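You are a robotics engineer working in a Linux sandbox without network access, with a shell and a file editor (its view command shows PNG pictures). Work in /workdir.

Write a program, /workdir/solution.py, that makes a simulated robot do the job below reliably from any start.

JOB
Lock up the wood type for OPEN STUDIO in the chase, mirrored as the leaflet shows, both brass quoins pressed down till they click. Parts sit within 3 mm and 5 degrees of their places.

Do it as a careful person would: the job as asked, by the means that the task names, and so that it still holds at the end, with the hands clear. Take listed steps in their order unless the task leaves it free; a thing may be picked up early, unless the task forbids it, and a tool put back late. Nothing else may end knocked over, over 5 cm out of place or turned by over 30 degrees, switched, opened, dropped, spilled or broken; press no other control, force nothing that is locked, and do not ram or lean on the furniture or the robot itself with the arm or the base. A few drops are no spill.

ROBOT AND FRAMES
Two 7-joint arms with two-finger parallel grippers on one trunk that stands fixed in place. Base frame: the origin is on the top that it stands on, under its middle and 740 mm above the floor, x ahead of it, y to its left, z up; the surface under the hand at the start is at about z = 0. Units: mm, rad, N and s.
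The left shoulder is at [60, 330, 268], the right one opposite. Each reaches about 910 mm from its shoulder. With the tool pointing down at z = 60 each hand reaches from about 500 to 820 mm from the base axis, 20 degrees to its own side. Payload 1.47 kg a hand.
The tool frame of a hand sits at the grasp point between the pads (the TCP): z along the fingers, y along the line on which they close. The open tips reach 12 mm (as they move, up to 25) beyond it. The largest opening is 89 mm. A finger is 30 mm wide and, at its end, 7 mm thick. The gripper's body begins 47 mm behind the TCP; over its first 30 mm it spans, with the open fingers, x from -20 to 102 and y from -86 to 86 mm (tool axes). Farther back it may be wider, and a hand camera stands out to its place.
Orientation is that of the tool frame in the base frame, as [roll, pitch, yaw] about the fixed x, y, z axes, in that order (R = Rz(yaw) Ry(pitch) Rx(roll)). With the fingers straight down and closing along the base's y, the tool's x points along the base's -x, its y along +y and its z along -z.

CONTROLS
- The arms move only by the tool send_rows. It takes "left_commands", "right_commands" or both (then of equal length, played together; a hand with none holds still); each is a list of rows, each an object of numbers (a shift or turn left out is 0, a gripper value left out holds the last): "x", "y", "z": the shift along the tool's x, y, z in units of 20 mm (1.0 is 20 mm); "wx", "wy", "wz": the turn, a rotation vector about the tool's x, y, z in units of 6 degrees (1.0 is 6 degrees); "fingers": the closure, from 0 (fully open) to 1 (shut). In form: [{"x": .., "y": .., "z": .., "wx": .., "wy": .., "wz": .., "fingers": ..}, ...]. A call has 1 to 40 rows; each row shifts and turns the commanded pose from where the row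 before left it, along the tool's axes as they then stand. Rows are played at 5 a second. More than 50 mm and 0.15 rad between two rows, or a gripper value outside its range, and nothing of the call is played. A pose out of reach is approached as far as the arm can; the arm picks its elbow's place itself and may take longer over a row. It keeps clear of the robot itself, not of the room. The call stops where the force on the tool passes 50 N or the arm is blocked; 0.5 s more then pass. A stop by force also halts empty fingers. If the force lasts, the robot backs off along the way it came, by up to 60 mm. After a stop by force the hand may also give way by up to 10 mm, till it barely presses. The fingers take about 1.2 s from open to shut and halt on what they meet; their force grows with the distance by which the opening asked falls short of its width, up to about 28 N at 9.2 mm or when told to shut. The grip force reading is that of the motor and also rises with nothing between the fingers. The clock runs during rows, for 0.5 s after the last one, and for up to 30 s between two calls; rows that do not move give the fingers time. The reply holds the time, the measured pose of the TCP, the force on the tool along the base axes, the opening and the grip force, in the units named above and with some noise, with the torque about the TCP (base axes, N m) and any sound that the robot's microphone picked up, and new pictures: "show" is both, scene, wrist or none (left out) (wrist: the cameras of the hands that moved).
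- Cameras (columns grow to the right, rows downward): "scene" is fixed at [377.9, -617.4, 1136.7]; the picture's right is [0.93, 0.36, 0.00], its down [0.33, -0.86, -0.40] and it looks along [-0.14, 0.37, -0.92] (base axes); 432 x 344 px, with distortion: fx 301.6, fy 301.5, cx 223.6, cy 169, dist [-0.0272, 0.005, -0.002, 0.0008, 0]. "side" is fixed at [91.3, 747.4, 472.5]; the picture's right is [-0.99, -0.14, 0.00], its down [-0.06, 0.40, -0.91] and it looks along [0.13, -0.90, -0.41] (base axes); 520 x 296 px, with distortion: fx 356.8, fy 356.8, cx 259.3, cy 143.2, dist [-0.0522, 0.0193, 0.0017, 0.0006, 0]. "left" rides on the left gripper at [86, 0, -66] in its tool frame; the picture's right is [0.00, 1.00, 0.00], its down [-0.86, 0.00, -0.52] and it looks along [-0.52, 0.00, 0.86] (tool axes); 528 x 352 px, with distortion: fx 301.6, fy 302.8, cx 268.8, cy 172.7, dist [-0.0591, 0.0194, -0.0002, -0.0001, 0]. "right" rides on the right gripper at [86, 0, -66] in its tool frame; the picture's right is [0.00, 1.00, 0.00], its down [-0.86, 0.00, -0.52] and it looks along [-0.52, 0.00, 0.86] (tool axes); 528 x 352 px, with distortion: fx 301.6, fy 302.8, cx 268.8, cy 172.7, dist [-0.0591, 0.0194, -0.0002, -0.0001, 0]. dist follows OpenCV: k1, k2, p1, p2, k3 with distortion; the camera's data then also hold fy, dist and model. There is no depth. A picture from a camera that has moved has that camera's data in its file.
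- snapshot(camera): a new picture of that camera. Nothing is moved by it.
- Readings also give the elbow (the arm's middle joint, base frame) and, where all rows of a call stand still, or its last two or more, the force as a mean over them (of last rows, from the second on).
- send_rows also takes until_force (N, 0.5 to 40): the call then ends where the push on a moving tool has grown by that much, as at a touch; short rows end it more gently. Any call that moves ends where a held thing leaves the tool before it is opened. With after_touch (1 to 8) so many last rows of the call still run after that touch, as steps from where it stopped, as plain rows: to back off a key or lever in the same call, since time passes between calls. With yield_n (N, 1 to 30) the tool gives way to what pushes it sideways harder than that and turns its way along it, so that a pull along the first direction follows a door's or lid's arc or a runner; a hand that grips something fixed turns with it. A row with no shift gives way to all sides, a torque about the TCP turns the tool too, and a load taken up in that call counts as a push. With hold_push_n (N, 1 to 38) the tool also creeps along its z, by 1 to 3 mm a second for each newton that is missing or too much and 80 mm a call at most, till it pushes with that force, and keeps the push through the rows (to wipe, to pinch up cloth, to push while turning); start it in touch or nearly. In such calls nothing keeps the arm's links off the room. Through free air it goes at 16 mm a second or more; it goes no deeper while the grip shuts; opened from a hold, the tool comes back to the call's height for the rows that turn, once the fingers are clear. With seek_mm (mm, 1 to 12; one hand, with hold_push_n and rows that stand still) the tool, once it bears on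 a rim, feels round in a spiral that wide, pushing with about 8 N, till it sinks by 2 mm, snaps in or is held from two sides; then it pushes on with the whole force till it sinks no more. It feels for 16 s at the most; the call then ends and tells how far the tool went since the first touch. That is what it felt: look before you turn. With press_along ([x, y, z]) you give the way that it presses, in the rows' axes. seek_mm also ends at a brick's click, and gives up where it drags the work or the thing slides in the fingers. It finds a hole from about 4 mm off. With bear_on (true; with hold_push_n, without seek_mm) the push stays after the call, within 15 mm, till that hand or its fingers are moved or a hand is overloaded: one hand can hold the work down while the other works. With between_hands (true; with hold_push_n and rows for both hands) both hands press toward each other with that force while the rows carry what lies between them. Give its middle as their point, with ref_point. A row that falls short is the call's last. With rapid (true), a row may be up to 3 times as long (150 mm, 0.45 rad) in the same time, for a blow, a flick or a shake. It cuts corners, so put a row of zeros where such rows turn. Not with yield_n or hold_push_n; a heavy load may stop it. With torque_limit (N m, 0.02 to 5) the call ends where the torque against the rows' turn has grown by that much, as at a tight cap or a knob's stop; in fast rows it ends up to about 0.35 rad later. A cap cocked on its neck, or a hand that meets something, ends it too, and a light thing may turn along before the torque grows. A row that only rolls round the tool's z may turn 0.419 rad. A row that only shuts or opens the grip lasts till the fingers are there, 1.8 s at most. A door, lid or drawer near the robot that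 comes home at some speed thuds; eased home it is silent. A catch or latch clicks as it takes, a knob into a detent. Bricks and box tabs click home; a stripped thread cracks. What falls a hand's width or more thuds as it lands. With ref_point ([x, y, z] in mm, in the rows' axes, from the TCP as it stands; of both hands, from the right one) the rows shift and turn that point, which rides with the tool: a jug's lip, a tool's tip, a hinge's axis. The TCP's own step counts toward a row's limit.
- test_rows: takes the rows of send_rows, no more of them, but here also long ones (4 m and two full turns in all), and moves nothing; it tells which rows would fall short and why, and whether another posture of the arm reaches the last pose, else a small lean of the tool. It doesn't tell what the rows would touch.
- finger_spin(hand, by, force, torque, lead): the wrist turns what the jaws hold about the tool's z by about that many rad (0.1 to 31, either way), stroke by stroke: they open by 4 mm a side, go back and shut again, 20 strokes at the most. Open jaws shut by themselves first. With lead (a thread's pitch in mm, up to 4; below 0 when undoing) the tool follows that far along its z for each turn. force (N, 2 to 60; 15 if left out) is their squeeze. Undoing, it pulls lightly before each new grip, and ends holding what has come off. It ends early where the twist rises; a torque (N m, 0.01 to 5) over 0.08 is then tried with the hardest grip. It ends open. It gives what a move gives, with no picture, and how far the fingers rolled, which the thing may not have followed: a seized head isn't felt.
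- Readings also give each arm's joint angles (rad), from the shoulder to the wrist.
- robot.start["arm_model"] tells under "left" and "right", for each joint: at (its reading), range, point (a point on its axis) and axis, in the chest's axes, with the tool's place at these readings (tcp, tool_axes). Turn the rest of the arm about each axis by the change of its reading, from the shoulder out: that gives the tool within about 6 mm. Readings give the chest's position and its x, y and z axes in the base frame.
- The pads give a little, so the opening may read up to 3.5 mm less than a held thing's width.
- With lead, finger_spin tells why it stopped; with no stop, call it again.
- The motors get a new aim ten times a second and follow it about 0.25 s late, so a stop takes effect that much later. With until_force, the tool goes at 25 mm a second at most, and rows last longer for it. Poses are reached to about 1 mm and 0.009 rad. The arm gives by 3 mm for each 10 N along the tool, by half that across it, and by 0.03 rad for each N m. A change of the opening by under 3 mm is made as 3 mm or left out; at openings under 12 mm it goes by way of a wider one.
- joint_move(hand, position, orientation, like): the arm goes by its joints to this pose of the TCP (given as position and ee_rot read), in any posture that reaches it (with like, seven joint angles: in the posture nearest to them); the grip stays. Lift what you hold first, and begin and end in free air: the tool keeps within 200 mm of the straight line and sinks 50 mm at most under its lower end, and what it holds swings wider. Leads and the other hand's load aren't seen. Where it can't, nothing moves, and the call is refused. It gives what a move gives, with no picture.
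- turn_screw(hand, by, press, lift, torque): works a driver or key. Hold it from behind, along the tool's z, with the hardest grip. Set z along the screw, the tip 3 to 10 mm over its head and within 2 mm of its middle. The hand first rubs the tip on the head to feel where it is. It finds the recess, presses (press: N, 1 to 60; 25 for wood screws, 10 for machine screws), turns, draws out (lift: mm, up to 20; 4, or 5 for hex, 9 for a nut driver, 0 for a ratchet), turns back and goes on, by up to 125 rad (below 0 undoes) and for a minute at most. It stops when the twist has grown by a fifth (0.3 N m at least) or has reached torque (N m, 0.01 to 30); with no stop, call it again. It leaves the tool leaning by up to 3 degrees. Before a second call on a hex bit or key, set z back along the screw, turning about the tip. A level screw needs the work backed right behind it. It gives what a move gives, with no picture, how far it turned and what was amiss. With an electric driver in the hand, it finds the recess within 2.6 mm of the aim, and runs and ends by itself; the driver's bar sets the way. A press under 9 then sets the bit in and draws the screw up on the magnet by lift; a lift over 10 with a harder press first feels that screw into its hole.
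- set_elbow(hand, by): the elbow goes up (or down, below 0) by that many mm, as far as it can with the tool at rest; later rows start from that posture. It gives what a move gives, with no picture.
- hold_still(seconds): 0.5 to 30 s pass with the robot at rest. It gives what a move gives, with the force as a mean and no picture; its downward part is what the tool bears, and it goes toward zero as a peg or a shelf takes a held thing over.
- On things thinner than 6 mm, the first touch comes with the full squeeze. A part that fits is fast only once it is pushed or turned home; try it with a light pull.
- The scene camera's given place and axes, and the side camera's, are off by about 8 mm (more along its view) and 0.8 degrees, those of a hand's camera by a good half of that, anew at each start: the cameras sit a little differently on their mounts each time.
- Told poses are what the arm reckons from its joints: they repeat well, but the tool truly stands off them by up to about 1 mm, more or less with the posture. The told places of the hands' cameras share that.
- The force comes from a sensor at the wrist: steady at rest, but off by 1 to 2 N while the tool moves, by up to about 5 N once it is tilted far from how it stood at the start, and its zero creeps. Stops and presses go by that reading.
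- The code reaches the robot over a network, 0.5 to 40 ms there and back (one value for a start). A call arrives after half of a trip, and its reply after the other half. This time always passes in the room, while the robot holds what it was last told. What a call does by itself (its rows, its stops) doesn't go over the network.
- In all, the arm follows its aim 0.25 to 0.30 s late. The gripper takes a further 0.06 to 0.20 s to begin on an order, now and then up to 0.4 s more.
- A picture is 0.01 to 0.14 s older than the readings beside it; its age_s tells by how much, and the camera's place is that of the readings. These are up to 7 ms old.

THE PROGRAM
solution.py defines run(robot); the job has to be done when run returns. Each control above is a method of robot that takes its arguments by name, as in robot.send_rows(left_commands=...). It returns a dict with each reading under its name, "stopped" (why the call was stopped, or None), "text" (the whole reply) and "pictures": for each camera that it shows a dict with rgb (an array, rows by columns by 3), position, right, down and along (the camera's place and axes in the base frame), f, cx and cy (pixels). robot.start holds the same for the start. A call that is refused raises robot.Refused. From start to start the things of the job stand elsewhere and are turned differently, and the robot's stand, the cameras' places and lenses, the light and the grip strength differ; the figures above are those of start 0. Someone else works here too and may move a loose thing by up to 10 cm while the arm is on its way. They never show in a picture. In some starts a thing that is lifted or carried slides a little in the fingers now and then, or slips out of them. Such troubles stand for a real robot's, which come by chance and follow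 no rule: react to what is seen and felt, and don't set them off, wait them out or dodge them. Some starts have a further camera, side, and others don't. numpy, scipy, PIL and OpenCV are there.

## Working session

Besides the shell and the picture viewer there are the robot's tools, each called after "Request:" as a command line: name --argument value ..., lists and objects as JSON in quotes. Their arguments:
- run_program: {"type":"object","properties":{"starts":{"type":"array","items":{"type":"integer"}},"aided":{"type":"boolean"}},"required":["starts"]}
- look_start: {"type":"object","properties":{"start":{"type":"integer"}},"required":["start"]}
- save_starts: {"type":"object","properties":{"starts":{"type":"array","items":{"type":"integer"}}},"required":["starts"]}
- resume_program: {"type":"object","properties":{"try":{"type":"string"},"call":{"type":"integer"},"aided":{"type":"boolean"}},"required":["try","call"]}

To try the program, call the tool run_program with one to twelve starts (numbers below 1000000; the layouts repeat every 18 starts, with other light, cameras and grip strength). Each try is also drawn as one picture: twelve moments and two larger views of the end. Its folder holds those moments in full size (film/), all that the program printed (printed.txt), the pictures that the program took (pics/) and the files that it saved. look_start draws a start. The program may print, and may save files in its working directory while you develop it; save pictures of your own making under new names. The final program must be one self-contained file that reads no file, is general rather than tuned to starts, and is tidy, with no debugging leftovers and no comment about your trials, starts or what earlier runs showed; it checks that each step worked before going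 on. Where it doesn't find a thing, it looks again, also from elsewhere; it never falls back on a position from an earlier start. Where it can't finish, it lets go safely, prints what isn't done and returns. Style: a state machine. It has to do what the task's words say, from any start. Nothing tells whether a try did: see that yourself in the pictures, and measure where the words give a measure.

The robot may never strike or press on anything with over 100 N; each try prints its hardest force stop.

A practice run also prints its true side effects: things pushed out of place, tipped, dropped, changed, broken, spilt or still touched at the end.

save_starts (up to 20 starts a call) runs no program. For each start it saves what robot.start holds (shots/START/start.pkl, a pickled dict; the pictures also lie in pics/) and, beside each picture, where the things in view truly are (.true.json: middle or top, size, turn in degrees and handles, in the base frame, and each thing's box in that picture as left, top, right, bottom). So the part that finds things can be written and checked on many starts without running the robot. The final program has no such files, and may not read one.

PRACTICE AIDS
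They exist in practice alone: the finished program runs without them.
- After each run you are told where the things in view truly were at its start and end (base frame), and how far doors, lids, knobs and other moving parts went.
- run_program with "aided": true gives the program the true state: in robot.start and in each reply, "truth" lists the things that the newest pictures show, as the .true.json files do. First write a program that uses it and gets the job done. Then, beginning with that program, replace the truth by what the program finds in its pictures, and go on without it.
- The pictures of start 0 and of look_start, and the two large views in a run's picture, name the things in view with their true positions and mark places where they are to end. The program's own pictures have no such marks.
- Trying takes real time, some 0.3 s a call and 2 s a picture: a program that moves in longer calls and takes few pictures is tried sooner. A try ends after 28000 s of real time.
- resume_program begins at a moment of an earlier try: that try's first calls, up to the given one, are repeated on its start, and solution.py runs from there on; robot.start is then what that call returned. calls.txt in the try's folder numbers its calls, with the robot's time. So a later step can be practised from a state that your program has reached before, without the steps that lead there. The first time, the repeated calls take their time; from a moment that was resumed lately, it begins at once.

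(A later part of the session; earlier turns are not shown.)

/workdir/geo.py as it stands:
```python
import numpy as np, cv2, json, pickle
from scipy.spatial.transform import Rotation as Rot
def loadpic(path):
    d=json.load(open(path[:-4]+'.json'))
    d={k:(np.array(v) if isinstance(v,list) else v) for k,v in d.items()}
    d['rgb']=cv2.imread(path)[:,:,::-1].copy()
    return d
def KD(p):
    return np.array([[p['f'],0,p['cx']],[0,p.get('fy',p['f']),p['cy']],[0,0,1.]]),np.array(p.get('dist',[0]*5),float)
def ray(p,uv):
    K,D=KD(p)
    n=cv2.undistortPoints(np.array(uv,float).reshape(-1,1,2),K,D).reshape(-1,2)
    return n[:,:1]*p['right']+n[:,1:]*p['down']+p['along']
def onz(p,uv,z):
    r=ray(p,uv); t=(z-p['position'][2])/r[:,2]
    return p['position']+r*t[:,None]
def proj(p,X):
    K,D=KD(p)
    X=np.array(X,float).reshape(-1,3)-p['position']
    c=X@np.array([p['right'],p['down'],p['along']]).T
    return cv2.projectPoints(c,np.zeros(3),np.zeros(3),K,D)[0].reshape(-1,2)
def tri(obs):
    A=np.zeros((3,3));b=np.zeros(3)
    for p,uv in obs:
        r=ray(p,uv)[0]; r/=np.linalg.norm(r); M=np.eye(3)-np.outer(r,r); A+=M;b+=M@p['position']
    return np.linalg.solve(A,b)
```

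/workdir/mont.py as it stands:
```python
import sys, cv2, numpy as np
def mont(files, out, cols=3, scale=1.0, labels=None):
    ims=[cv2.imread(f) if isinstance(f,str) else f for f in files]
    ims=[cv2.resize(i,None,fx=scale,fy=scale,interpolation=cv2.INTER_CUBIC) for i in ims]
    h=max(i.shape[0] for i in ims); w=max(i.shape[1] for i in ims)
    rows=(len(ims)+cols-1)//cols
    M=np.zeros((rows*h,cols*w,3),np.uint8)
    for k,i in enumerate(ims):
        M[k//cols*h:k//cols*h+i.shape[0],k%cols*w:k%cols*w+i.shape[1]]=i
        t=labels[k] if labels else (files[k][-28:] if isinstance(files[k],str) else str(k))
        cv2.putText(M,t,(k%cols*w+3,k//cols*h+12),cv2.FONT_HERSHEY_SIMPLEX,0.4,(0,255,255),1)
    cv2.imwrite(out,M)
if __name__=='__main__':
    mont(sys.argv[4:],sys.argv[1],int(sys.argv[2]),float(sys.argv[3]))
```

```bash
cd /workdir && cat src/g_plans.py
```

```text
# ------------------------------------------------------------------------------------ planning

TRAVEL_FLOOR = 46.0     # nothing on the table or in the chase is higher
LOOK_HEIGHT = 100.0
RELEASE = 6.0           # the jaws let go by opening this much wider than the part
UPPER_ARM_ROOM = 100.0  # round the other arm's shoulder
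RAKE_GAP = 2.5          # a finger that is to push a part comes down this far behind it
HANDOVER_OFFSET = 44.0


@dataclass
class Grasp:
    """The tool's pose in the frame of a part, and what the part is taken for."""
    hand: Hand
    pose: np.ndarray
    width: float
    rest: np.ndarray = None     # the way it is to be set aside on the table
    to_hand_over: bool = False
    opening: float = OPEN


def cheapest(costs, options, judge, patience=60):
    """The option for which its cost plus what `judge` adds is least; `judge` gives None for one that won't do."""
    best, least = None, np.inf
    for index in np.argsort(costs)[:patience]:
        if costs[index] >= least:
            break
        extra = judge(options[index])
        if extra is not None and costs[index] + extra < least:
            best, least = options[index], costs[index] + extra
    return best


def strain(margin):
    """The cost of working near the limits of an arm."""
    return np.where(margin < -4, np.inf, 0.4 * np.maximum(14 - margin, 0) + 3 * np.maximum(1 - margin, 0))


def tool_at(tips, closing, along, width):
    """The tool's pose with its fingertips at a point, shut on something that wide."""
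    return frame(np.array([np.cross(closing, along), closing, along]).T, tips - tip_reach(width - 2) * along)


def grasps_for_slot(slot):
    """Tool poses, in the part's frame, with which it can go into its slot."""
    kind, toward, along = slot.kind, slot.toward @ slot.pose[:3, :3], slot.along @ slot.pose[:3, :3]
    width, height = abs(toward @ kind.size), kind.size[2]
    if kind.glyph:
        depth, offsets = height - 8, [kind.size[0] / 2 - FINGER_HALF_WIDTH - min(4.5, kind.size[0] / 4)]
    elif slot.is_quoin:
        depth, offsets = 8, [0]
    else:
        depth, offsets = (11 if kind is REGLET else 7), [12, -12, 0, 30, -30]
    return [(tool_at((height / 2 - depth) * Z + offset * along, side * toward, -Z, width), width, abs(offset) / 30)
            for offset in offsets for side in (1, -1)]


def grasps_for_table(kind, lie, rest):
    """Tool poses, in the part's frame, that take it from one way of lying and can leave it in another."""
    up, new_up, found = lie[2, :3], rest[2, :3], []
    for axis, width in zip(np.eye(3), kind.size):
        if width > 70 or abs(axis @ up) + abs(axis @ new_up) > 0.5 or (kind.glyph and axis[2]):
            continue
        for closing in axis, -axis:
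            aside = np.cross(closing, -up)
            height, span = abs(up @ kind.size), abs(aside @ kind.size)
            if up @ new_up > 0.5:
                offsets = np.array([0, 0.16, -0.16, 0.3, -0.3, 0.41, -0.41] if span > 70 else [0, 0.25, -0.25]) * span
                for lean, offset, depth in itertools.product(np.radians((0, 12, -12, 24, -22, 36, 48)), offsets, (15, 7)):
                    tips = max(height - depth, 3 + FINGER_HALF_WIDTH * abs(np.sin(lean))) - height / 2
                    pose = tool_at(tips * up + offset * aside, closing, np.sin(lean) * aside - np.cos(lean) * up, width)
                    found.append((pose, width, 8 * abs(lean) + abs(offset) / span * 10 + (depth < 10) * 4))
            elif aside @ new_up > 0.5:
                for lean in np.radians((30, 25, 20)):
                    tips = (2 + FINGER_HALF_WIDTH * np.sin(lean) - height / 2) * up
                    tips = tips + (2 + FINGER_HALF_WIDTH * np.cos(lean) - span / 2) * new_up
                    pose = tool_at(tips, closing, -np.cos(lean) * up - np.sin(lean) * new_up, width)
                    found.append((pose, width, 3 - 4 * lean))
    return found


def handover_grasp(up, end):
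    """The tool's pose in the reglet's frame, coming down on one of its ends with the camera outward."""
    closing = np.cross(-up, end * Y)
    width, height = abs(closing @ REGLET.size), abs(up @ REGLET.size)
    return tool_at(HANDOVER_OFFSET * end * Y + max(3 - height / 2, -2) * up, closing, -up, width), width


def over(point, height, yaw, lean=0.0):
    """The tool's pose from which its camera has the point in the clear part of its picture."""
    return shift(*point) @ pointing(yaw, lean) @ shift(0.4 * (height + 66) - 86, 0, -height)


class Planner:
    """Chooses poses and ways that the arms can take without touching anything."""

    def __init__(self, bench, hands):
        self.bench, self.hands = bench, hands
        self.barred = []    # (hand, pose) that turned out not to work

    def other(self, hand):
        return self.hands[hand is self.hands[0]]

    def body_of(self, hand, pose, opening):
        arm = solve_arm(hand.shoulder, pose)[1][0]
        return [box.placed(pose) for box in finger_boxes(opening) + palm_boxes(opening)] + \
               [Box(shift(*point), np.full(3, 0.8 * ARM_RADIUS)) for point in arm]

    def room(self, hand, poses, opening, without=None, fine=True, extra=()):
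        """The least gap between the hand or its arm and anything else, over the poses."""
        poses = np.reshape(poses, (-1, 4, 4))
        things = self.bench.obstacles(without) + list(extra) + [Column(self.other(hand).shoulder, UPPER_ARM_ROOM, 650)]
        gap = clearance(apply(poses, hand_points(round(opening), fine)), things)
        foreign = [thing for thing in things if np.linalg.norm((thing.pose[:3, 3] - hand.shoulder)[:2]) > 1]
        return min(gap, clearance(solve_arm(hand.shoulder, poses)[1], foreign, 25 + ARM_RADIUS) - ARM_RADIUS)

    def allowed(self, hand, pose):
        return not any(hand is who and distance(pose, there) < 12 and angle_between(pose, there) < 8
                       for who, there in self.barred)

    def effort(self, hand, poses):
        """About the seconds that it takes the hand to get to each pose, and the strain of standing there."""
        poses = np.reshape(poses, (-1, 4, 4))
        joints, _, margin = solve_arm(hand.shoulder, poses)
        way = np.linalg.norm(poses[:, :3, 3] - hand.pose[:3, 3], axis=1)
        winding = np.abs(joints[:, 6] - hand.joints[6])
        other = self.other(hand)
        crowding = 4 * (1 - ramp(np.linalg.norm((poses[:, :3, 3] - other.shoulder)[:, :2], axis=1), 170, 270))
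        for who, there in self.barred:
            crowding += 3 * (who is hand) * (np.linalg.norm(poses[:, :3, 3] - there[:3, 3], axis=1) < 70)
        return np.maximum(way / 200, winding / 45) + strain(margin) + crowding + 2 * (not other.parked)

    def route(self, hand, goal):
        """A path through free air to the goal, or None."""
        start, other = hand.target, self.other(hand)
        extra = self.body_of(other, other.pose, other.width) + [Box.between((-900, -1500, 0), (1500, 1500, TRAVEL_FLOOR))]
        cargo = np.zeros((1, 3)) if hand.load is None else hand.load.box.surface(15)

        def room(poses):
            poses = np.array(poses)
            return min(self.room(hand, poses, OPEN if hand.load is None else hand.width, None, False, extra),
                       clearance(apply(poses, cargo), self.bench.obstacles() + extra))

        least_room = min(14, room([start]), room([goal])) - 3
        least_margin = min(4, *hand.margin([start, goal])) - 4
        a, b = start[:3, 3] - hand.shoulder, goal[:3, 3] - hand.shoulder
        share = np.array([0.12, 0.3, 0.5, 0.7, 0.88])
        bulge, straight = np.sin(np.pi * share) ** 0.5, a + share[:, None] * (b - a)
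        bearings = heading(a) + share * (heading(b) - heading(a))
        radii = np.interp(share, (0, 1), (np.hypot(*a[:2]), np.hypot(*b[:2])))
        ways = [straight] + [np.array([direction(angle) for angle in bearings]) * (radii + wider * bulge)[:, None] +
                             straight * Z for wider in (0, 60, -80, 140, -170, -260)]
        ways = [way + higher * bulge[:, None] * Z for way in ways for higher in (0, 30, 80, 160, 270)]
        ways.sort(key=lambda way: np.linalg.norm(np.diff([a, *way, b], axis=0), axis=1).sum() + way[:, 2].max())
        best, least = None, 6.0
        for way in ways:
            path = hand.sweep(start, way + hand.shoulder, goal, hand.joints[6])
            lack = max(least_margin - hand.margin(path).min(), 0)
            if lack < least:
                gap = room(path)
                lack += max(least_room - gap, 0) if gap > min(3, least_room) else np.inf
            if lack < least:
                best, least = path, lack
            if least == 0:
                break
        return best

    def viewpoint(self, point, heights, hands=None, unlike=()):
        """A hand and a pose from which to look at a point, in another direction than the poses given."""
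        options = [(hand, over(point, height, yaw, lean), rank + abs(lean) / 8) for hand in hands or self.hands
                   for rank, height in enumerate(heights) for yaw in range(0, 360, 20) for lean in (0, 18, -15)]
        costs = np.concatenate([self.effort(hand, [pose for who, pose, _ in options if who is hand])
                                for hand in hands or self.hands]) + [cost for _, _, cost in options]
        costs += [sum(max(0, 100 - angle_between(pose, known)) / 3 for known in unlike) for _, pose, _ in options]
        best = cheapest(costs, options, lambda option: self.free_air(*option[:2]))
        return best and best[:2]

    def free_air(self, hand, pose):
        return 0 if self.allowed(hand, pose) and self.room(hand, pose, OPEN, fine=False) > 15 else None

    def survey_view(self):
        """The hand and the pose that show the most of the table not yet seen, and the cells that it should show."""
        bench = self.bench
        off = np.linalg.norm(bench.cells - apply(bench.chase, CHASE_MIDDLE), axis=1)
        free = np.min([thing.gap(bench.cells) for thing in bench.tall_things() + bench.ironwork()], 0) > 15
        worth = bench.curiosity * ~bench.seen * free * bench.nearby(bench.cells) * (1.1 - ramp(off, 400, 650))
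        poses = np.array([over(cell, 250, yaw) for cell in bench.cells[::7] for yaw in range(0, 360, 45)])
        poses = poses[poses[:, 0, 3] > 40]
        local = apply(np.array([inverse(pose @ CAMERA) for pose in poses]), bench.cells)
        across, down = local[..., 0] / np.maximum(local[..., 2], 1), local[..., 1] / np.maximum(local[..., 2], 1)
        shown = (np.abs(across) < 0.68) & (down > -0.44) & (down < 0.14) & (np.linalg.norm(local, axis=2) < 470)
        gain = shown @ worth
        options = [(hand, pose, cells) for hand in self.hands for pose, cells in zip(poses, shown)]
        costs = np.concatenate([(self.effort(hand, poses) + 10) / np.maximum(gain, 1e-9) for hand in self.hands])
        return cheapest(np.where(costs < 60, costs, np.inf), options, lambda option: self.free_air(*option[:2]), 200)

    def judge_grasp(self, grasp, part):
        """Sets how wide the jaws open, and gives the cost of the little room that there is, or None."""
        tool = part.pose @ grasp.pose
        hover = moved(tool, LOOK_HEIGHT * Z)
        if not self.allowed(grasp.hand, tool) or grasp.hand.margin(hover)[0] < -4 \
                or self.room(grasp.hand, hover, OPEN, part, False) < 5:
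            return None
        above, best = [moved(tool, height * part.up) for height in (3, 8, 25, 55)], None
        if min(self.room(grasp.hand, tool, grasp.width + extra, part) for extra in (-2, 4)) < 1.0:
            return None
        for extra in (16, 11, 7):
            room = self.room(grasp.hand, above, grasp.width + extra, part)
            cost = (16 - extra) / 4 + 2 * max(0, 4 - room)
            if room > 1.5 and (best is None or cost < best):
                best, grasp.opening = cost, grasp.width + extra
        return best

    def useful_grasps(self, slot, part):
        """The grasps, with their costs, that take a part straight to its slot or else turn it toward upright."""
        kind, lie = part.kind, levelled(part.pose)
        if kind.upright(part.pose):
            place = self.bench.place_of(slot)
            return [(Grasp(hand, same @ pose, width), cost + float(strain(hand.margin(place @ pose))[0]) +
                     abs(np.diff(hand.wind([part.pose @ same @ pose, place @ pose]))[0]) / 45)
                    for same in kind.alike if (part.pose @ same)[2, 2] > 0.8
                    for pose, width, cost in grasps_for_slot(slot) for hand in self.hands]
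        if kind is REGLET:
            return [(Grasp(hand, *handover_grasp(lie[2, :3], end), to_hand_over=True), 0)
                    for end in (1, -1) for hand in self.hands]
        rests = [lie @ turn(axis, angle) for axis in (Y, X) for angle in (90, -90)]
        rests = [rest for rest in rests if kind.upright(rest)] or rests[:2]
        return [(Grasp(hand, pose, width, rest), cost) for rest in rests
                for pose, width, cost in grasps_for_table(kind, lie, rest) for hand in self.hands]

    def best_grasp(self, options, part, judge):
        costs = np.array([cost + np.linalg.norm(part.middle - grasp.hand.shoulder) / 100 for grasp, cost in options])
        for hand in self.hands:
            own = [index for index, (grasp, _) in enumerate(options) if grasp.hand is hand]
            if own:
                costs[own] += self.effort(hand, [part.pose @ options[index][0].pose for index in own])
        return cheapest(costs, [grasp for grasp, _ in options], judge, 500)

    def grasp(self, slot, part):
        """How to take a part on its way to the slot; if nothing else will do, in order to move it to a better spot."""
        lie = levelled(part.pose)

        def judge(grasp):
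            cost = self.judge_grasp(grasp, part)
            if cost is None or grasp.rest is None:
                return cost
            held = Part(part.kind, inverse(grasp.pose))
            return None if self.spot(grasp.hand, held, [grasp.rest], part.pose @ grasp.pose, slot, part) is None else cost

        detours = [(Grasp(hand, pose, width, lie), cost)
                   for pose, width, cost in grasps_for_table(part.kind, lie, lie) for hand in self.hands]
        return self.best_grasp(self.useful_grasps(slot, part), part, judge) or self.best_grasp(detours, part, judge)

    def spot(self, hand, load, rests, start, slot=None, without=None):
        """The pose on a free patch of table at which to leave a held part, fit for its next step toward the slot."""
        spots = self.bench.free_spots(load.kind, without)
        radius = np.linalg.norm((spots - hand.shoulder)[:, :2], axis=1)
        way = np.linalg.norm(spots - start[:3, 3], axis=1) / 100 + \
            np.linalg.norm(spots - apply(self.bench.chase, CHASE_MIDDLE), axis=1) / 200 + \
            6 * (1 - ramp(np.linalg.norm(spots, axis=1), 180, 300)) + 3 * (1 - ramp(radius, 250, 330))
        way[(radius < 250) | (radius > 620)] = np.inf
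        nearest = [index for index in np.argsort(way)[:80] if np.isfinite(way[index])]
        if not nearest:
            return None
        lies = [shift(z=load.kind.extent(rest)[2] / 2) @ turn(Z, yaw) @ rest for rest in rests for yaw in range(0, 360, 20)]
        options = np.array([moved(lie, spots[index]) for index in nearest for lie in lies])
        tools = options @ inverse(load.pose)
        joints, _, margin = solve_arm(hand.shoulder, tools)
        margin = np.minimum(margin, hand.margin(shift(z=70) @ tools))
        costs = np.repeat(way[nearest], len(lies)) + 1.5 * strain(margin) + \
            np.abs(joints[:, 6] - hand.wind(start)[0]) / 60 + np.abs(joints[:, 4]) / 30
        width = load.kind.extent(load.pose)[1]

        def judge(pose):
            tool, part = pose @ inverse(load.pose), Part(load.kind, pose)
            if not self.allowed(hand, tool) or self.room(hand, tool, width + 14, without) < 0.3:
                return None
            room = clearance(apply(tool, hand_points(round(width + 14), True)), self.bench.obstacles(without)[1:])
            if room < 8 or slot and not self.best_grasp(self.useful_grasps(slot, part), part,
                                                        lambda grasp: self.judge_grasp(grasp, part)):
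                return None
            return (25 - room) / 20

        return cheapest(costs, options, judge, 150)

    def set_down(self, hand, slot):
        """The pose at which to let the held part go: as near its slot as the fingers allow."""
        load, bench = hand.load, self.bench
        opening, shape = load.kind.extent(load.pose)[1] + RELEASE, load.box.surface(4)
        if slot.kind.stuff == 'dark':
            gaps, lifts, asides = (2.5, 3.5), np.arange(9, 20), (2, 3.5)
        else:
            gaps, lifts, asides = np.arange(12, 24), (0.8, 2.5, 4.5), (4, 2.5, 6, 8) if slot.kind.glyph else (6, 8)
        options = [(same, gap, lift, aside) for same in load.kind.alike
                   for gap, lift, aside in itertools.product(gaps, lifts, asides)
                   if (same @ inverse(load.pose))[2, 2] < -0.9]

        def pose_of(option, slid=0.0):
            same, gap, lift, aside = option
            return moved(bench.place_of(slot) @ same, bench.outward(lift * Z - gap * slot.toward - (aside - slid) * slot.along))

        def judge(option):
            tool = pose_of(option) @ inverse(load.pose)
            beside = clearance(apply(moved(tool, 3 * Z), shape), bench.obstacles())
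            if beside < 1.2 or not self.allowed(hand, tool):
                return None
            room = self.room(hand, [tool, moved(tool, 5 * Z), moved(tool, 10 * Z)], opening)
            return None if room < 0.3 else 3 * max(0, 1.8 - room) + 3 * max(0, 1.8 - beside)

        tools = [pose_of(option) @ inverse(load.pose) for option in options]
        if not tools:
            return None
        costs = self.effort(hand, tools) + [0.1 * gap + 0.5 * lift + 0.3 * abs(aside - asides[0]) for _, gap, lift, aside in options]
        best = cheapest(costs, options, judge, 200)
        return best and pose_of(best)

    def rake(self, part, way, travel):
        """A hand, its opening and its pose behind a part, from which it pushes the part that way.

        It pushes with one open finger, rolled so that the other is raised clear, or else with the back
        of its shut fingers.
        """
        corners, across = part.box.corners() - part.middle, np.cross(way, Z)
        half, back = (corners @ across).max(), (corners @ way).min()
        bottom, top = part.body.bounds()[0][2], part.body.bounds()[1][2]
        limit = half + FINGER_HALF_WIDTH - min(2 * half - 2, 22) if half < 30 else 0
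        steady = max(5, -0.8 * back)    # pushed higher than this, it may tip if it has room to
        highest = min(top - bottom - 3.4, steady if travel > -0.8 * back else np.inf)
        options, costs = [], []
        for hand, side, (opening, roll), offset, height in itertools.product(
                self.hands, (1, -1), ((0.0, 0), (OPEN, 19), (OPEN, 12)),
                set(np.linspace(-1.5, 1.5, 9) * limit),
                bottom + np.arange(3.5, highest)):
            ahead, down = apply(turn(across, roll), [way, -Z])
            tip = part.middle * (1, 1, 0) + (back - RAKE_GAP) * way + offset * across + height * Z
            middle = tip + (opening / 2 if roll else -opening / 2 - PLATE) * ahead
            options.append((hand, opening, tool_at(middle, side * ahead, down, opening + 2)))
            costs.append((height - bottom) / 12 + 2 * (height - bottom > steady) + abs(offset) / 10 + 3 * (roll == 0) +
                         max(0, 5 - (top - height)))
        costs = np.array(costs) + np.concatenate([self.effort(hand, [pose for who, _, pose in options if who is hand])
                                                  for hand in self.hands])

        def judge(option):
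            hand, opening, tool = option
            if not self.allowed(hand, tool) or self.room(hand, moved(tool, (RAKE_GAP - 0.8) * way), opening) < 0.3:
                return None
            poses = [moved(tool, step) for step in (10 * Z, 4 * Z, 0 * Z, travel / 2 * way, (travel + 1) * way)]
            room = self.room(hand, poses, opening, part)
            return None if room < 0.3 else 4 * max(0, 2 - room)

        return cheapest(costs, options, judge, 1200)

    def meeting(self, giver, slot):
        """The reglet's pose in the air at which the other hand can take it by its narrow way, and that hand's grasp."""
        taker, load = self.other(giver), giver.load
        tool_in_part = inverse(load.pose)
        end, up = np.sign(tool_in_part[1, 3]), -np.sign(tool_in_part[0, 2]) * X
        poses, grasps = [], []
        for new_up in Z, -Z:
            grasp = Grasp(taker, *handover_grasp(new_up, -end))
            high = unit(up + new_up)
            lie = frame(np.array([np.cross(Y, high), Y, high]))
            for x, y, z, yaw in itertools.product(range(230, 520, 45), range(-270, 271, 45), (85, 110), range(0, 360, 20)):
                poses.append(shift(x, y, z) @ turn(Z, yaw) @ lie)
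                grasps.append(grasp)
        poses = np.array(poses)
        gives, takes = poses @ tool_in_part, poses @ np.array([grasp.pose for grasp in grasps])
        middles = poses[:, :3, 3] * (1, 1, 0)
        beneath = np.min([thing.gap(middles + 10 * Z) for thing in self.bench.obstacles()[1:]], 0)
        costs = self.effort(giver, gives) + strain(giver.margin(gives)) + 2 * strain(taker.margin(takes)) + \
            poses[:, 2, 3] / 40 + 4 * (1 - ramp(beneath, 0, 80)) + \
            5 * (1 - ramp(STONE.placed(self.bench.chase).gap(middles + 10 * Z), -40, 70))
        costs[giver.side * gives[:, 1, 2] > -0.4] = np.inf

        def judge(index):
            give, take, width = gives[index], takes[index], grasps[index].width
            ready = take @ shift(z=-60)
            if not self.allowed(giver, give) or taker.margin(ready)[0] < 0:
                return None
            room = min(self.room(giver, give, 50, fine=False),
                       self.room(taker, [take, ready], width + 30, None, False, self.body_of(giver, give, 50)))
            return None if room < 8 else (25 - room) / 5

        index = cheapest(costs, range(len(costs)), judge, 300)
        return None if index is None else (poses[index], grasps[index])
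```

```bash
cd /workdir && cat dev_drop.py && cat show.py && for s in 37; do echo == $s; grep -v "^ *[0-9]* send\|^ *[0-9]* test" runs/025_start$s/out.txt | cut -c1-170 | tail -40; done
```

```text
MOST_TROUBLES = 25
DROPS = []
_rng = np.random.default_rng()
_follow2 = Hand.follow
def _inject(self, path, opening=None, **o):
    b = JOB.bench
    if self.load and 'show' in o and len(path) > 2 and JOB.slot not in DROPS and b.on_stone(path[-1][:3, 3]) and len(DROPS) < 9:
        if _rng.random() < (0.12 if b.slots.index(JOB.slot) < 5 else 0.35 if JOB.slot.kind.glyph else 0.65):
            ks = [k for k, p in enumerate(path[:-1]) if STONE.placed(b.chase).gap(p[:3, 3] * (1, 1, 0) + 10 * Z) < 15]
            if ks:
                DROPS.append(JOB.slot); k = int(_rng.choice(ks))
                first = max(0, k - 30)
                if first: _follow2(self, path[:first])
                rows = rows_along(self.target, path[first:k + 2]); rows[k - first]['fingers'] = float(np.clip(1 - (self.width + 22) / OPEN, 0, 1))
                self.read(self.robot.send_rows(**{f'{self.name}_commands': rows})); self.aim = self.told
                _follow2(self, [self.target], min(OPEN, self.load.kind.extent(self.load.pose)[1] + 22))
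                self.reply['stopped'] = f'INJECTED {self.load.kind.name}'
                return False
    return _follow2(self, path, opening, **o)
Hand.follow = _inject
_rummage = Bench.rummage
RUM = []
def _r(self, views, kind, near):
    RUM.append(dict(n=JOB.robot.n, kind=kind.name, near=near, poses=[v.pose for v in views], parts=[(p.kind.name, p.pose) for p in self.parts()], log=len(LOG)))
    pickle.dump(RUM, open('rum.pkl', 'wb'))
    t = time.process_time(); _rummage(self, views, kind, near); print(f'  rummaged in {time.process_time() - t:.0f} s')
Bench.rummage = _r
"""show.py run idx... : overlays; idx = index in log (negative ok) or '#n' call number"""
import sys, glob, pickle, json, numpy as np, cv2
from lib import *
from geo import loadpic
from mont import mont
def load(run):
    r, _, st = str(run).partition(':')
    d = glob.glob(f'runs/{int(r):03d}_start{st or "*"}')[0]
    log = pickle.load(open(d + '/log.pkl', 'rb'))
    pics = sorted((f for f in glob.glob(d + '/pics/*.png') if not f.split('/')[-1].startswith('000') and ('left' in f.split('/')[-1] or 'right' in f.split('/')[-1])), key=lambda f: int(f.split('/')[-1].split('_')[0]))
    meta = [json.load(open(f[:-4] + '.json')) for f in pics]; out, k = [], 0
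    for e in log:
        cam = e['tool'] @ CAMERA
        ok = [j for j in range(k, len(pics)) if e['hand'] in pics[j].split('/')[-1] and np.linalg.norm(cam[:3, 3] - meta[j]['position']) < 6 and cam[:3, 2] @ meta[j]['along'] > 0.999]
        k = ok[0] + 1 if ok else k; out.append(pics[ok[0]] if ok else pics[min(k, len(pics) - 1)])
    return d, log, out
KN = {k.name: k for k in KINDS}
def picture(f):
    j = json.load(open(f[:-4] + '.json')); j['rgb'] = cv2.imread(f)[..., ::-1].copy(); return j
def view_of(e, f):
    return View(picture(f), e['pose'])
def draw(img, v, kind, pose, col, s):
    e, o = v.visible_edges(kind.edges.placed(pose).only(kind.unhidden(pose, v.eye)))
    for p in v.project(e.point): cv2.circle(img, tuple(np.int32((p + .5) * s - .5)), 1, col, -1)
def overlay(e, f, after=None, s=2, plain=False):
    v = view_of(e, f); img = cv2.resize(picture(f)['rgb'], None, fx=s, fy=s, interpolation=cv2.INTER_CUBIC)
    if plain: return img
    a = after or e
    for n, p, sc, g in a['loose']: draw(img, v, KN[n], p, (0, 255, 0), s)
    for sl, x in zip(forme(), a['slots']):
        if x: draw(img, v, sl.kind, x[0], (0, 255, 255), s)
    if a['load']: draw(img, v, KN[a['load'][0]], e['tool'] @ a['load'][1], (255, 0, 255), s)
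    return img
if __name__ == '__main__':
    d, log, pics = load(sys.argv[1]); args = sys.argv[2:]; plain = 'plain' in args; args = [a for a in args if a != 'plain']
    if not args:
        print(len(log), len(pics)); print(' '.join(f"{i}:#{e['n']}" for i, e in enumerate(log))); sys.exit()
    ims, labels = [], []
    for a in args:
        i = next(k for k, e in enumerate(log) if e['n'] >= int(a[1:])) if a[0] == 'n' else int(a)
        f = log[i].get('file') or pics[i]
        ims.append(np.ascontiguousarray(overlay(log[i], f, log[i].get('after'), plain=plain)[..., ::-1])); labels.append(f"{i} #{log[i]['n']} {f.split('/')[-1]}")
    mont(ims, 'v/show.png', 2 if len(ims) > 1 else 1, 1 if len(ims) < 3 else 0.75, labels)
== 37
#663 t=1176 APPROACH long quoin [left]
  long quoin at [377.5 -86.   47.4] up [ 0.8  0.2 -0.5] score 0.81 left w56.0 o72.0 lean 12 rest True q [-37.  25. -21.  93.  12.  76. 114.] -> PICK
#667 t=1179 PICK long quoin [left]
PICK: the jaws did not close on the long quoin
#671 t=1186 RECOVER long quoin [left]
#674 t=1189 APPROACH long quoin [left]
  long quoin at [377.2 -85.8  47.4] up [ 0.8  0.2 -0.5] score 0.81 left w56.0 o72.0 lean 12 rest True q [-36.  24. -22.  94.  12.  76. 113.] -> PICK
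#678 t=1192 PICK long quoin [left]
PICK: the jaws did not close on the long quoin
#682 t=1199 RECOVER long quoin [left]
#685 t=1202 APPROACH long quoin [left]
  long quoin at [377.3 -85.9  47.4] up [ 0.8  0.2 -0.5] score 0.80 left w56.0 o72.0 lean 12 rest True q [-37.  25. -21.  93.  12.  76. 114.] -> PICK
#689 t=1205 PICK long quoin [left]
PICK: the jaws did not close on the long quoin
#693 t=1212 RECOVER long quoin [left]
#696 t=1215 APPROACH long quoin [left]
  long quoin at [377.2 -85.8  47.4] up [ 0.8  0.2 -0.5] score 0.81 left w56.0 o72.0 lean 12 rest True q [-36.  25. -22.  94.  12.  76. 113.] -> PICK
#700 t=1218 PICK long quoin [left]
PICK: the jaws did not close on the long quoin
#704 t=1226 RECOVER long quoin [left]
#707 t=1228 APPROACH long quoin [left]
  long quoin at [377.5 -86.   47.4] up [ 0.8  0.2 -0.5] score 0.81 left w56.0 o72.0 lean 12 rest True q [-37.  25. -21.  93.  12.  76. 113.] -> PICK
#711 t=1231 PICK long quoin [left]
PICK: the jaws did not close on the long quoin
#715 t=1239 RECOVER long quoin [left]
#718 t=1241 APPROACH long quoin [left]
  long quoin at [377.6 -86.1  47.4] up [ 0.8  0.2 -0.5] score 0.81 left w56.0 o72.0 lean 12 rest True q [-36.  25. -23.  93.  12.  76. 114.] -> PICK
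#722 t=1244 PICK long quoin [left]
PICK: the jaws did not close on the long quoin
#726 t=1252 RECOVER long quoin [left]
#729 t=1254 APPROACH long quoin [left]
  long quoin at [377.4 -86.   47.4] up [ 0.8  0.2 -0.5] score 0.81 left w56.0 o72.0 lean 12 rest True q [-37.  25. -21.  93.  12.  76. 114.] -> PICK
#733 t=1257 PICK long quoin [left]
PICK: the jaws did not close on the long quoin
#737 t=1265 RECOVER long quoin [left]
#740 t=1267 GIVE_UP long quoin [left]
#740 t=1267 FINISH long quoin [left]
not done: the long quoin is not in the chase
not done: the short quoin is not in the chase
    #743 joint_move left t=1275.2 at [210.8, 701.0, 201.2] F [0.4, -1.0, -0.4] w 88.7   [ -68.  -12.    0.  134.    0.   57. -111.]
```

```bash
cd /workdir && cat dev.py && cat t38.py
```

```text
# ================================================================== development hooks
import pickle, time, traceback, copy
np.set_printoptions(precision=1, suppress=True, linewidth=200)
STOP_AFTER = __STOP__
MOST_TROUBLES = 12
def true_kind(name):
    if name.startswith('letter'): return BLOCKS[name.split()[1].upper()]
    return {'star block':BLOCKS['star'],'thin reglet':REGLET,'long spacing bar':LONG_BAR,'short spacing bar':SHORT_BAR,'short quoin':SHORT_QUOIN,'long quoin':LONG_QUOIN}.get(name)
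class Spy:
    def __init__(s, robot):
        s.r, s.start, s.Refused, s.n, s.clock, s.pics = robot, robot.start, robot.Refused, 0, 0, 0
    def __getattr__(s, name):
        def call(**kw):
            s.n += 1
            out = getattr(s.r, name)(**kw)
            s.clock = out.get('clock', s.clock); s.pics += len(out.get('pictures') or {})
            if name == 'test_rows':
                if 'fall short' in out['text']: print(f'    #{s.n} test:', out['text'][:260])
                return out
            odd = {k: v for k, v in out.items() if k not in s.start and k not in ('truth', 'taken') and 'mean force' not in k and 'joints allow' not in k and 'stopped in' not in k and 'stops so far' not in k}
            h = next((k[:-9] for k in kw if k.endswith('_commands')), kw.get('hand'))
            if out.get('stopped') or odd or name in ('joint_move', 'set_elbow'):
                print(f'    #{s.n} {name} {h} t={s.clock:.1f} at {out.get(f"{h}_position")} F {out.get(f"{h}_contact_force")} w {out.get(f"{h}_width")}', (out.get('stopped') or '').replace('the force on the tool changed by as much as was asked','TOUCH').split('; the commanded')[0][:200], odd or '', np.degrees(out[f'{h}_joint angles']).round() if name != 'send_rows' else '')
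            return out
        return call
def _wrap_state(name):
    f = getattr(Job, name)
    def g(self):
        t = time.process_time()
        print(f'#{self.robot.n} t={self.robot.clock:.0f} {name.upper()} {self.slot.kind.name if self.slot else ""} [{self.hand.name}]') if name != 'choose' else None
        if name == 'choose' and STOP_AFTER and self.bench.slots[STOP_AFTER - 1].part and self.way_home(self.bench.slots[STOP_AFTER - 1]) is None: return State.DONE
        if name == 'choose': snap(self)
        before = list(self.bench.loose)
        out = f(self)
        if name == 'calibrate':
            print('  chase', apply(self.bench.chase, CHASE_MIDDLE), round(heading(self.bench.chase[:2, 1]), 2), 'leaflet', self.bench.leaflet[:2, 3], round(heading(self.bench.leaflet[:2, 0]), 1))
            for h in self.hands: print('  mount', (inverse(CAMERA) @ h.mount)[:3, 3], np.degrees(rotation_between(CAMERA, h.mount)), 'offset', h.offset)
        if name == 'rummage':
            print('  found', ' '.join(f'{p.kind.name}{p.middle} up{p.pose[2,:3].round(2).tolist()}:{p.score:.2f}' for p in self.bench.loose if p not in before))
        if name in ('calibrate', 'search'):
            print('  loose', ' '.join(f'{p.kind.name}({p.middle[0]:.0f},{p.middle[1]:.0f}):{p.score:.2f}' for p in self.bench.loose), 'leads', [np.int32(l[:2]).tolist() for l in self.bench.leads])
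        if name == 'approach' and self.grasp:
            p, g_ = self.part, self.grasp
            print(f'  {p.kind.name} at {p.middle} up {p.pose[2,:3]} score {p.score:.2f} {g_.hand.name} w{g_.width} o{g_.opening} lean {np.degrees(np.arccos(-(p.pose@g_.pose)[2,2])):.0f} rest {g_.rest is not None} q {g_.hand.joints.round()} -> {out.name}')
        if name in ('push_home', 'press', 'inspect'):
            print('  forme', ' '.join(f'{s.kind.name}({e[0]:.1f},{e[1]:.1f},{a:.1f}|{s.part.score:.2f})' for s in self.bench.slots[:None] if s.part and (name == 'inspect' or s in self.bench.slots[max(0, self.bench.slots.index(self.slot) - 2):]) for e, a in [self.bench.error(s)]), 'off', self.hand.offset)
        if time.process_time() - t > 6: print(f'  cpu {time.process_time() - t:.1f}')
        return out
    setattr(Job, name, g)
for _s in State:
    if _s is not State.DONE: _wrap_state(_s.name.lower())
_measure = Job.measure_load
def _m(self, hand, view):
    before = hand.load.pose
    _measure(self, hand, view)
    LOG[-1]['measured'] = hand.load.pose
    print(f'  in hand {hand.load.kind.name} moved {(hand.load.pose - before)[:3, 3]} turned {np.degrees(Rotation.from_matrix(hand.load.pose[:3,:3] @ before[:3,:3].T).as_rotvec())} score {hand.load.score:.2f} w {hand.width}')
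Job.measure_load = _m
LOG = []
_picture = Hand.picture
def _p(self):
    view = _picture(self)
    b = JOB.bench
    LOG.append(dict(n=self.robot.n, hand=self.name, pose=view.pose, tool=self.pose, width=self.width, load=self.load and (self.load.kind.name, self.load.pose), chase=b.chase, leaflet=b.leaflet,
                    loose=[(p.kind.name, p.pose, p.score, p.grain) for p in b.loose], slots=[s.part and (s.part.pose, s.part.score, s.part.grain) for s in b.slots], fallen=[k.name for k in b.fallen], seen=b.seen.copy(), joints=self.joints, truth=self.reply.get('truth')))
    return view
Hand.picture = _p
import builtins
_OUT = []
def print(*a, **k):
    _OUT.append(' '.join(map(str, a)))
_follow = Hand.follow
TRACE = []
def _f(self, path, opening=None, **o):
    a = self.told
    ok = _follow(self, path, opening, **o)
    TRACE.append((self.robot.n, self.name, len(path), opening, o, a, moved(path[-1], -self.offset), self.told, ok, self.reply[f'{self.name}_contact_force'], self.width, self.reply['text'] if ('sound' in self.reply['text'] or 'click' in self.reply['text'] or 'thud' in self.reply['text'] or not ok) else ''))
    return ok
Hand.follow = _f
import io, base64
class _P(pickle.Pickler):
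    def persistent_id(s, o): return ('kind', o.name) if isinstance(o, Kind) else ('robot',) if isinstance(o, Spy) else None
class _U(pickle.Unpickler):
    def persistent_load(s, i): return {k.name: k for k in KINDS}[i[1]] if i[0] == 'kind' else s.spy
    def find_class(s, m, n): return globals()[n] if n in ('Job', 'Hand', 'Bench', 'Planner', 'Part', 'Slot', 'Box', 'Column', 'Grasp') else super().find_class(m, n)
SNAPS = {}
RESUME = __RESUME__
def snap(job):
    import sys, types
    m = sys.modules.setdefault(Job.__module__, types.ModuleType(Job.__module__))
    for c in (Job, Hand, Bench, Planner, Part, Slot, Box, Column, Grasp): setattr(m, c.__name__, c)
    keep = [h.reply for h in job.hands]
    for h in job.hands: h.reply = {k: v for k, v in h.reply.items() if k not in ('pictures', 'truth')}
    f = io.BytesIO(); _P(f).dump(job); SNAPS[job.robot.n] = f.getvalue()
    for h, r in zip(job.hands, keep): h.reply = r
def run(robot):
    global JOB
    t = time.time(); spy = Spy(robot)
    if RESUME:
        u = _U(io.BytesIO(base64.b64decode(RESUME[1]))); u.spy = spy; JOB = u.load(); spy.n = RESUME[0]; JOB.troubles = 0
        Job.locate = lambda self: State.CHOOSE
    else: JOB = Job(spy)
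    try: JOB.run()
    except Exception: print(traceback.format_exc())
    pickle.dump(LOG, open('log.pkl', 'wb')); pickle.dump(TRACE, open('trace.pkl', 'wb')); pickle.dump(SNAPS, open('snaps.pkl', 'wb'))
    open('out.txt', 'w').write('\n'.join(_OUT) + '\n')
    for l in [l for l in _OUT if l[:1] not in '# '][:14]: builtins.print(l[:160])
    builtins.print(f'END calls {spy.n} pics {spy.pics} clock {spy.clock:.0f} wall {time.time() - t:.0f} cpu {time.process_time():.0f} troubles {JOB.troubles}')
from off import *
import time
def cases(run):
    d,log,pics=load(run)
    try: R=pickle.load(open(d+'/rum.pkl','rb'))
    except FileNotFoundError: return
    for r in R:
        views=[]
        for i,pose in zip(range(r['log']-len(r['poses']),r['log']),r['poses']):
            e=log[i]; v=View(picture(pics[i]),pose,[b.placed(e['tool']) for b in finger_boxes(e['width'])+palm_boxes(e['width'])[:2]]); views.append(v)
        j=Job(Fake(int(d.split('start')[1]))); b=j.bench; b.chase,b.leaflet=e['chase'],e['leaflet']; b.seen[:]=True
        b.loose=[Part(KN[n],p) for n,p in r['parts']]
        for h in j.hands: h.told=h.aim=e['tool'] if h.name==e['hand'] else shift(*(h.shoulder*(1,1,0)+400*direction(68*h.side)+200*Z))@pointing(68*h.side+180); h.joints=solve_arm(h.shoulder,h.told)[0][0]; h.parked=h.name!=e['hand']
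        yield r,j,views,pics[r['log']-len(views):r['log']]
if __name__=='__main__':
    ims=[];labs=[]
    for run in sys.argv[1:]:
        run,_,only=run.partition('@')
        for r,j,views,fs in cases(run):
            if only and r['n']!=int(only): continue
            b=j.bench; k=KN[r['kind']]; t=time.time()
            fit=find_fallen(views,k,r['near'],b.parts(),b.fixtures(),b.fixed_screens(True))
            b.loose.append(fit); t=time.time()-t
            g=j.planner.grasp(next(s for s in b.slots if s.kind is k),fit)
            print(run,r['n'],k.name,fit.middle,fit.pose[2,:3].round(2).tolist(),f'{fit.score:.2f} {t:.0f}s','grasp',g and (g.hand.name,round(g.width),g.rest is not None),flush=True)
            for v,f in zip(views,fs):
                img=cv2.resize(picture(f)['rgb'],None,fx=2,fy=2,interpolation=cv2.INTER_CUBIC); draw(img,v,k,fit.pose,(0,255,0),2)
                c=np.int32(np.clip(2*v.project(fit.middle),130,2*v.size-130)); ims.append(np.ascontiguousarray(img[c[1]-130:c[1]+130,c[0]-130:c[0]+130,::-1])); labs.append(f"{run}@{r['n']} {fit.score:.2f}")
    mont(ims,'v/show.png',6,1,labs)
```

```bash
cd /workdir && f(){ grep -n "INJECTED\|^[A-Z_]*:\|found\|not done\|RUMMAGE\|GIVE_UP" runs/025_start$1/out.txt | cut -c1-175 | tail -$2; }; for s in 48 52; do echo == $s; f $s 42; done
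```

```text
== 48
244:#506 t=933 RUMMAGE O [left]
246:  found N[347.3 178.1  31.5] up[-0.0, 0.0, -1.0]:0.76
283:APPROACH: no way to take the O
291:#562 t=1053 RUMMAGE O [left]
292:  found O[347.2 179.2  31.5] up[-0.0, -0.0, -1.0]:0.76
294:APPROACH: no way to take the O
302:#574 t=1078 RUMMAGE O [right]
304:  found N[346.5 178.5  31.5] up[-0.0, 0.0, -1.0]:0.73
380:#666 t=1265 RUMMAGE O [left]
381:  found O[346.5 179.3  31.5] up[0.0, -0.0, -1.0]:0.72
385:APPROACH: no way to take the O
394:#685 t=1301 RUMMAGE O [left]
396:  found O[347.3 177.4  36.4] up[-0.47, 0.0, -0.88]:0.73
420:PICK: the left hand could not rise: stopped in row 6 (left hand): the held thing left the tool; the commanded pose is now the measured one
422:#737 t=1405 RUMMAGE O [left]
423:  found O[ 287.8 -129.6   11.5] up[0.0, 0.0, 1.0]:0.91
439:SET_IN: the right hand stopped on its way: INJECTED long bar
441:#778 t=1472 RUMMAGE long bar [right]
442:  found long bar[500.2 -65.1   9. ] up[-0.0, -0.0, 1.0]:0.86
472:APPROACH: the left hand finds no way to [122. 562. 128.]
479:SET_ASIDE: the left hand stopped on its way: stopped in row 4 (left hand): the held thing left the tool; the commanded pose is now the measured one
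481:#863 t=1614 RUMMAGE long quoin [left]
482:  found long quoin[164.7 584.    7.7] up[-1.0, 0.0, -0.0]:0.88
494:PICK: the left hand could not rise: stopped in row 6 (left hand): the held thing left the tool; the commanded pose is now the measured one
496:#890 t=1658 RUMMAGE long quoin [left]
497:  found long quoin[438.7 620.1  11. ] up[0.0, -0.0, -1.0]:0.84
504:INSERT: the left hand stopped on its way: INJECTED long quoin
506:#908 t=1683 RUMMAGE long quoin [left]
508:  found long quoin[305.3 193.8  31.7] up[0.01, 0.03, -1.0]:0.85
511:APPROACH: no way to take the long quoin
513:#918 t=1706 RUMMAGE long quoin [left]
514:  found long quoin[305.9 192.5  31. ] up[0.0, -0.0, -1.0]:0.83
516:APPROACH: no way to take the long quoin
519:APPROACH: no way to take the long quoin
522:APPROACH: no way to take the long quoin
525:APPROACH: no way to take the long quoin
528:APPROACH: no way to take the long quoin
531:APPROACH: no way to take the long quoin
534:APPROACH: no way to take the long quoin
536:#966 t=1780 GIVE_UP long quoin [left]
538:not done: the long quoin is not in the chase
539:not done: the short quoin is not in the chase
== 52
20:SET_IN: the left hand stopped on its way: stopped in row 19 (left hand): the held thing left the tool; the commanded pose is now the measured one
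22:#46 t=90 RUMMAGE star [left]
24:  found star[405.  182.1  31.5] up[0.0, 0.0, 1.0]:0.89
77:SET_IN: the left hand stopped on its way: INJECTED N
79:#179 t=333 RUMMAGE N [left]
80:  found N[400.1 294.9  31.5] up[-0.0, -0.0, 1.0]:0.81
109:SET_IN: the right hand stopped on its way: INJECTED reglet
111:#257 t=465 RUMMAGE reglet [right]
112:  found reglet[438.1  43.2   6. ] up[-1.0, -0.0, -0.0]:0.87
156:SET_IN: the left hand stopped on its way: INJECTED U
158:#367 t=681 RUMMAGE U [left]
161:  found E[306.   52.5  11.5] up[0.0, 0.0, 1.0]:0.70
167:SEARCH: the left hand finds no way to [178. 461. 199.]
294:INSERT: the left hand stopped on its way: INJECTED long quoin
296:#641 t=1211 RUMMAGE long quoin [left]
297:  found long quoin[413.6 439.2   7.7] up[-1.0, -0.0, -0.0]:0.89
332:INSERT: the left hand stopped on its way: INJECTED short quoin
334:#708 t=1327 RUMMAGE short quoin [left]
335:  found short quoin[341.7  57.9   7.7] up[-1.0, -0.0, -0.0]:0.85
353:not done: the long quoin has not clicked
```

```bash
cd /workdir && OMP_NUM_THREADS=1 python3 show.py 25:37 n665 n676 >/dev/null 2>&1; python3 show.py 25:37 n652 n665; grep -n "RUMMAGE\|found" runs/025_start37/out.txt | tail -4
```

```text
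245:#558 t=1010 RUMMAGE short bar [left]
246:  found short bar[403.5 113.1   9. ] up[0.0, 0.0, 1.0]:0.86
274:#620 t=1114 RUMMAGE long quoin [left]
276:  found long quoin[379.9 -87.1  47.4] up[0.82, 0.2, -0.53]:0.62
```

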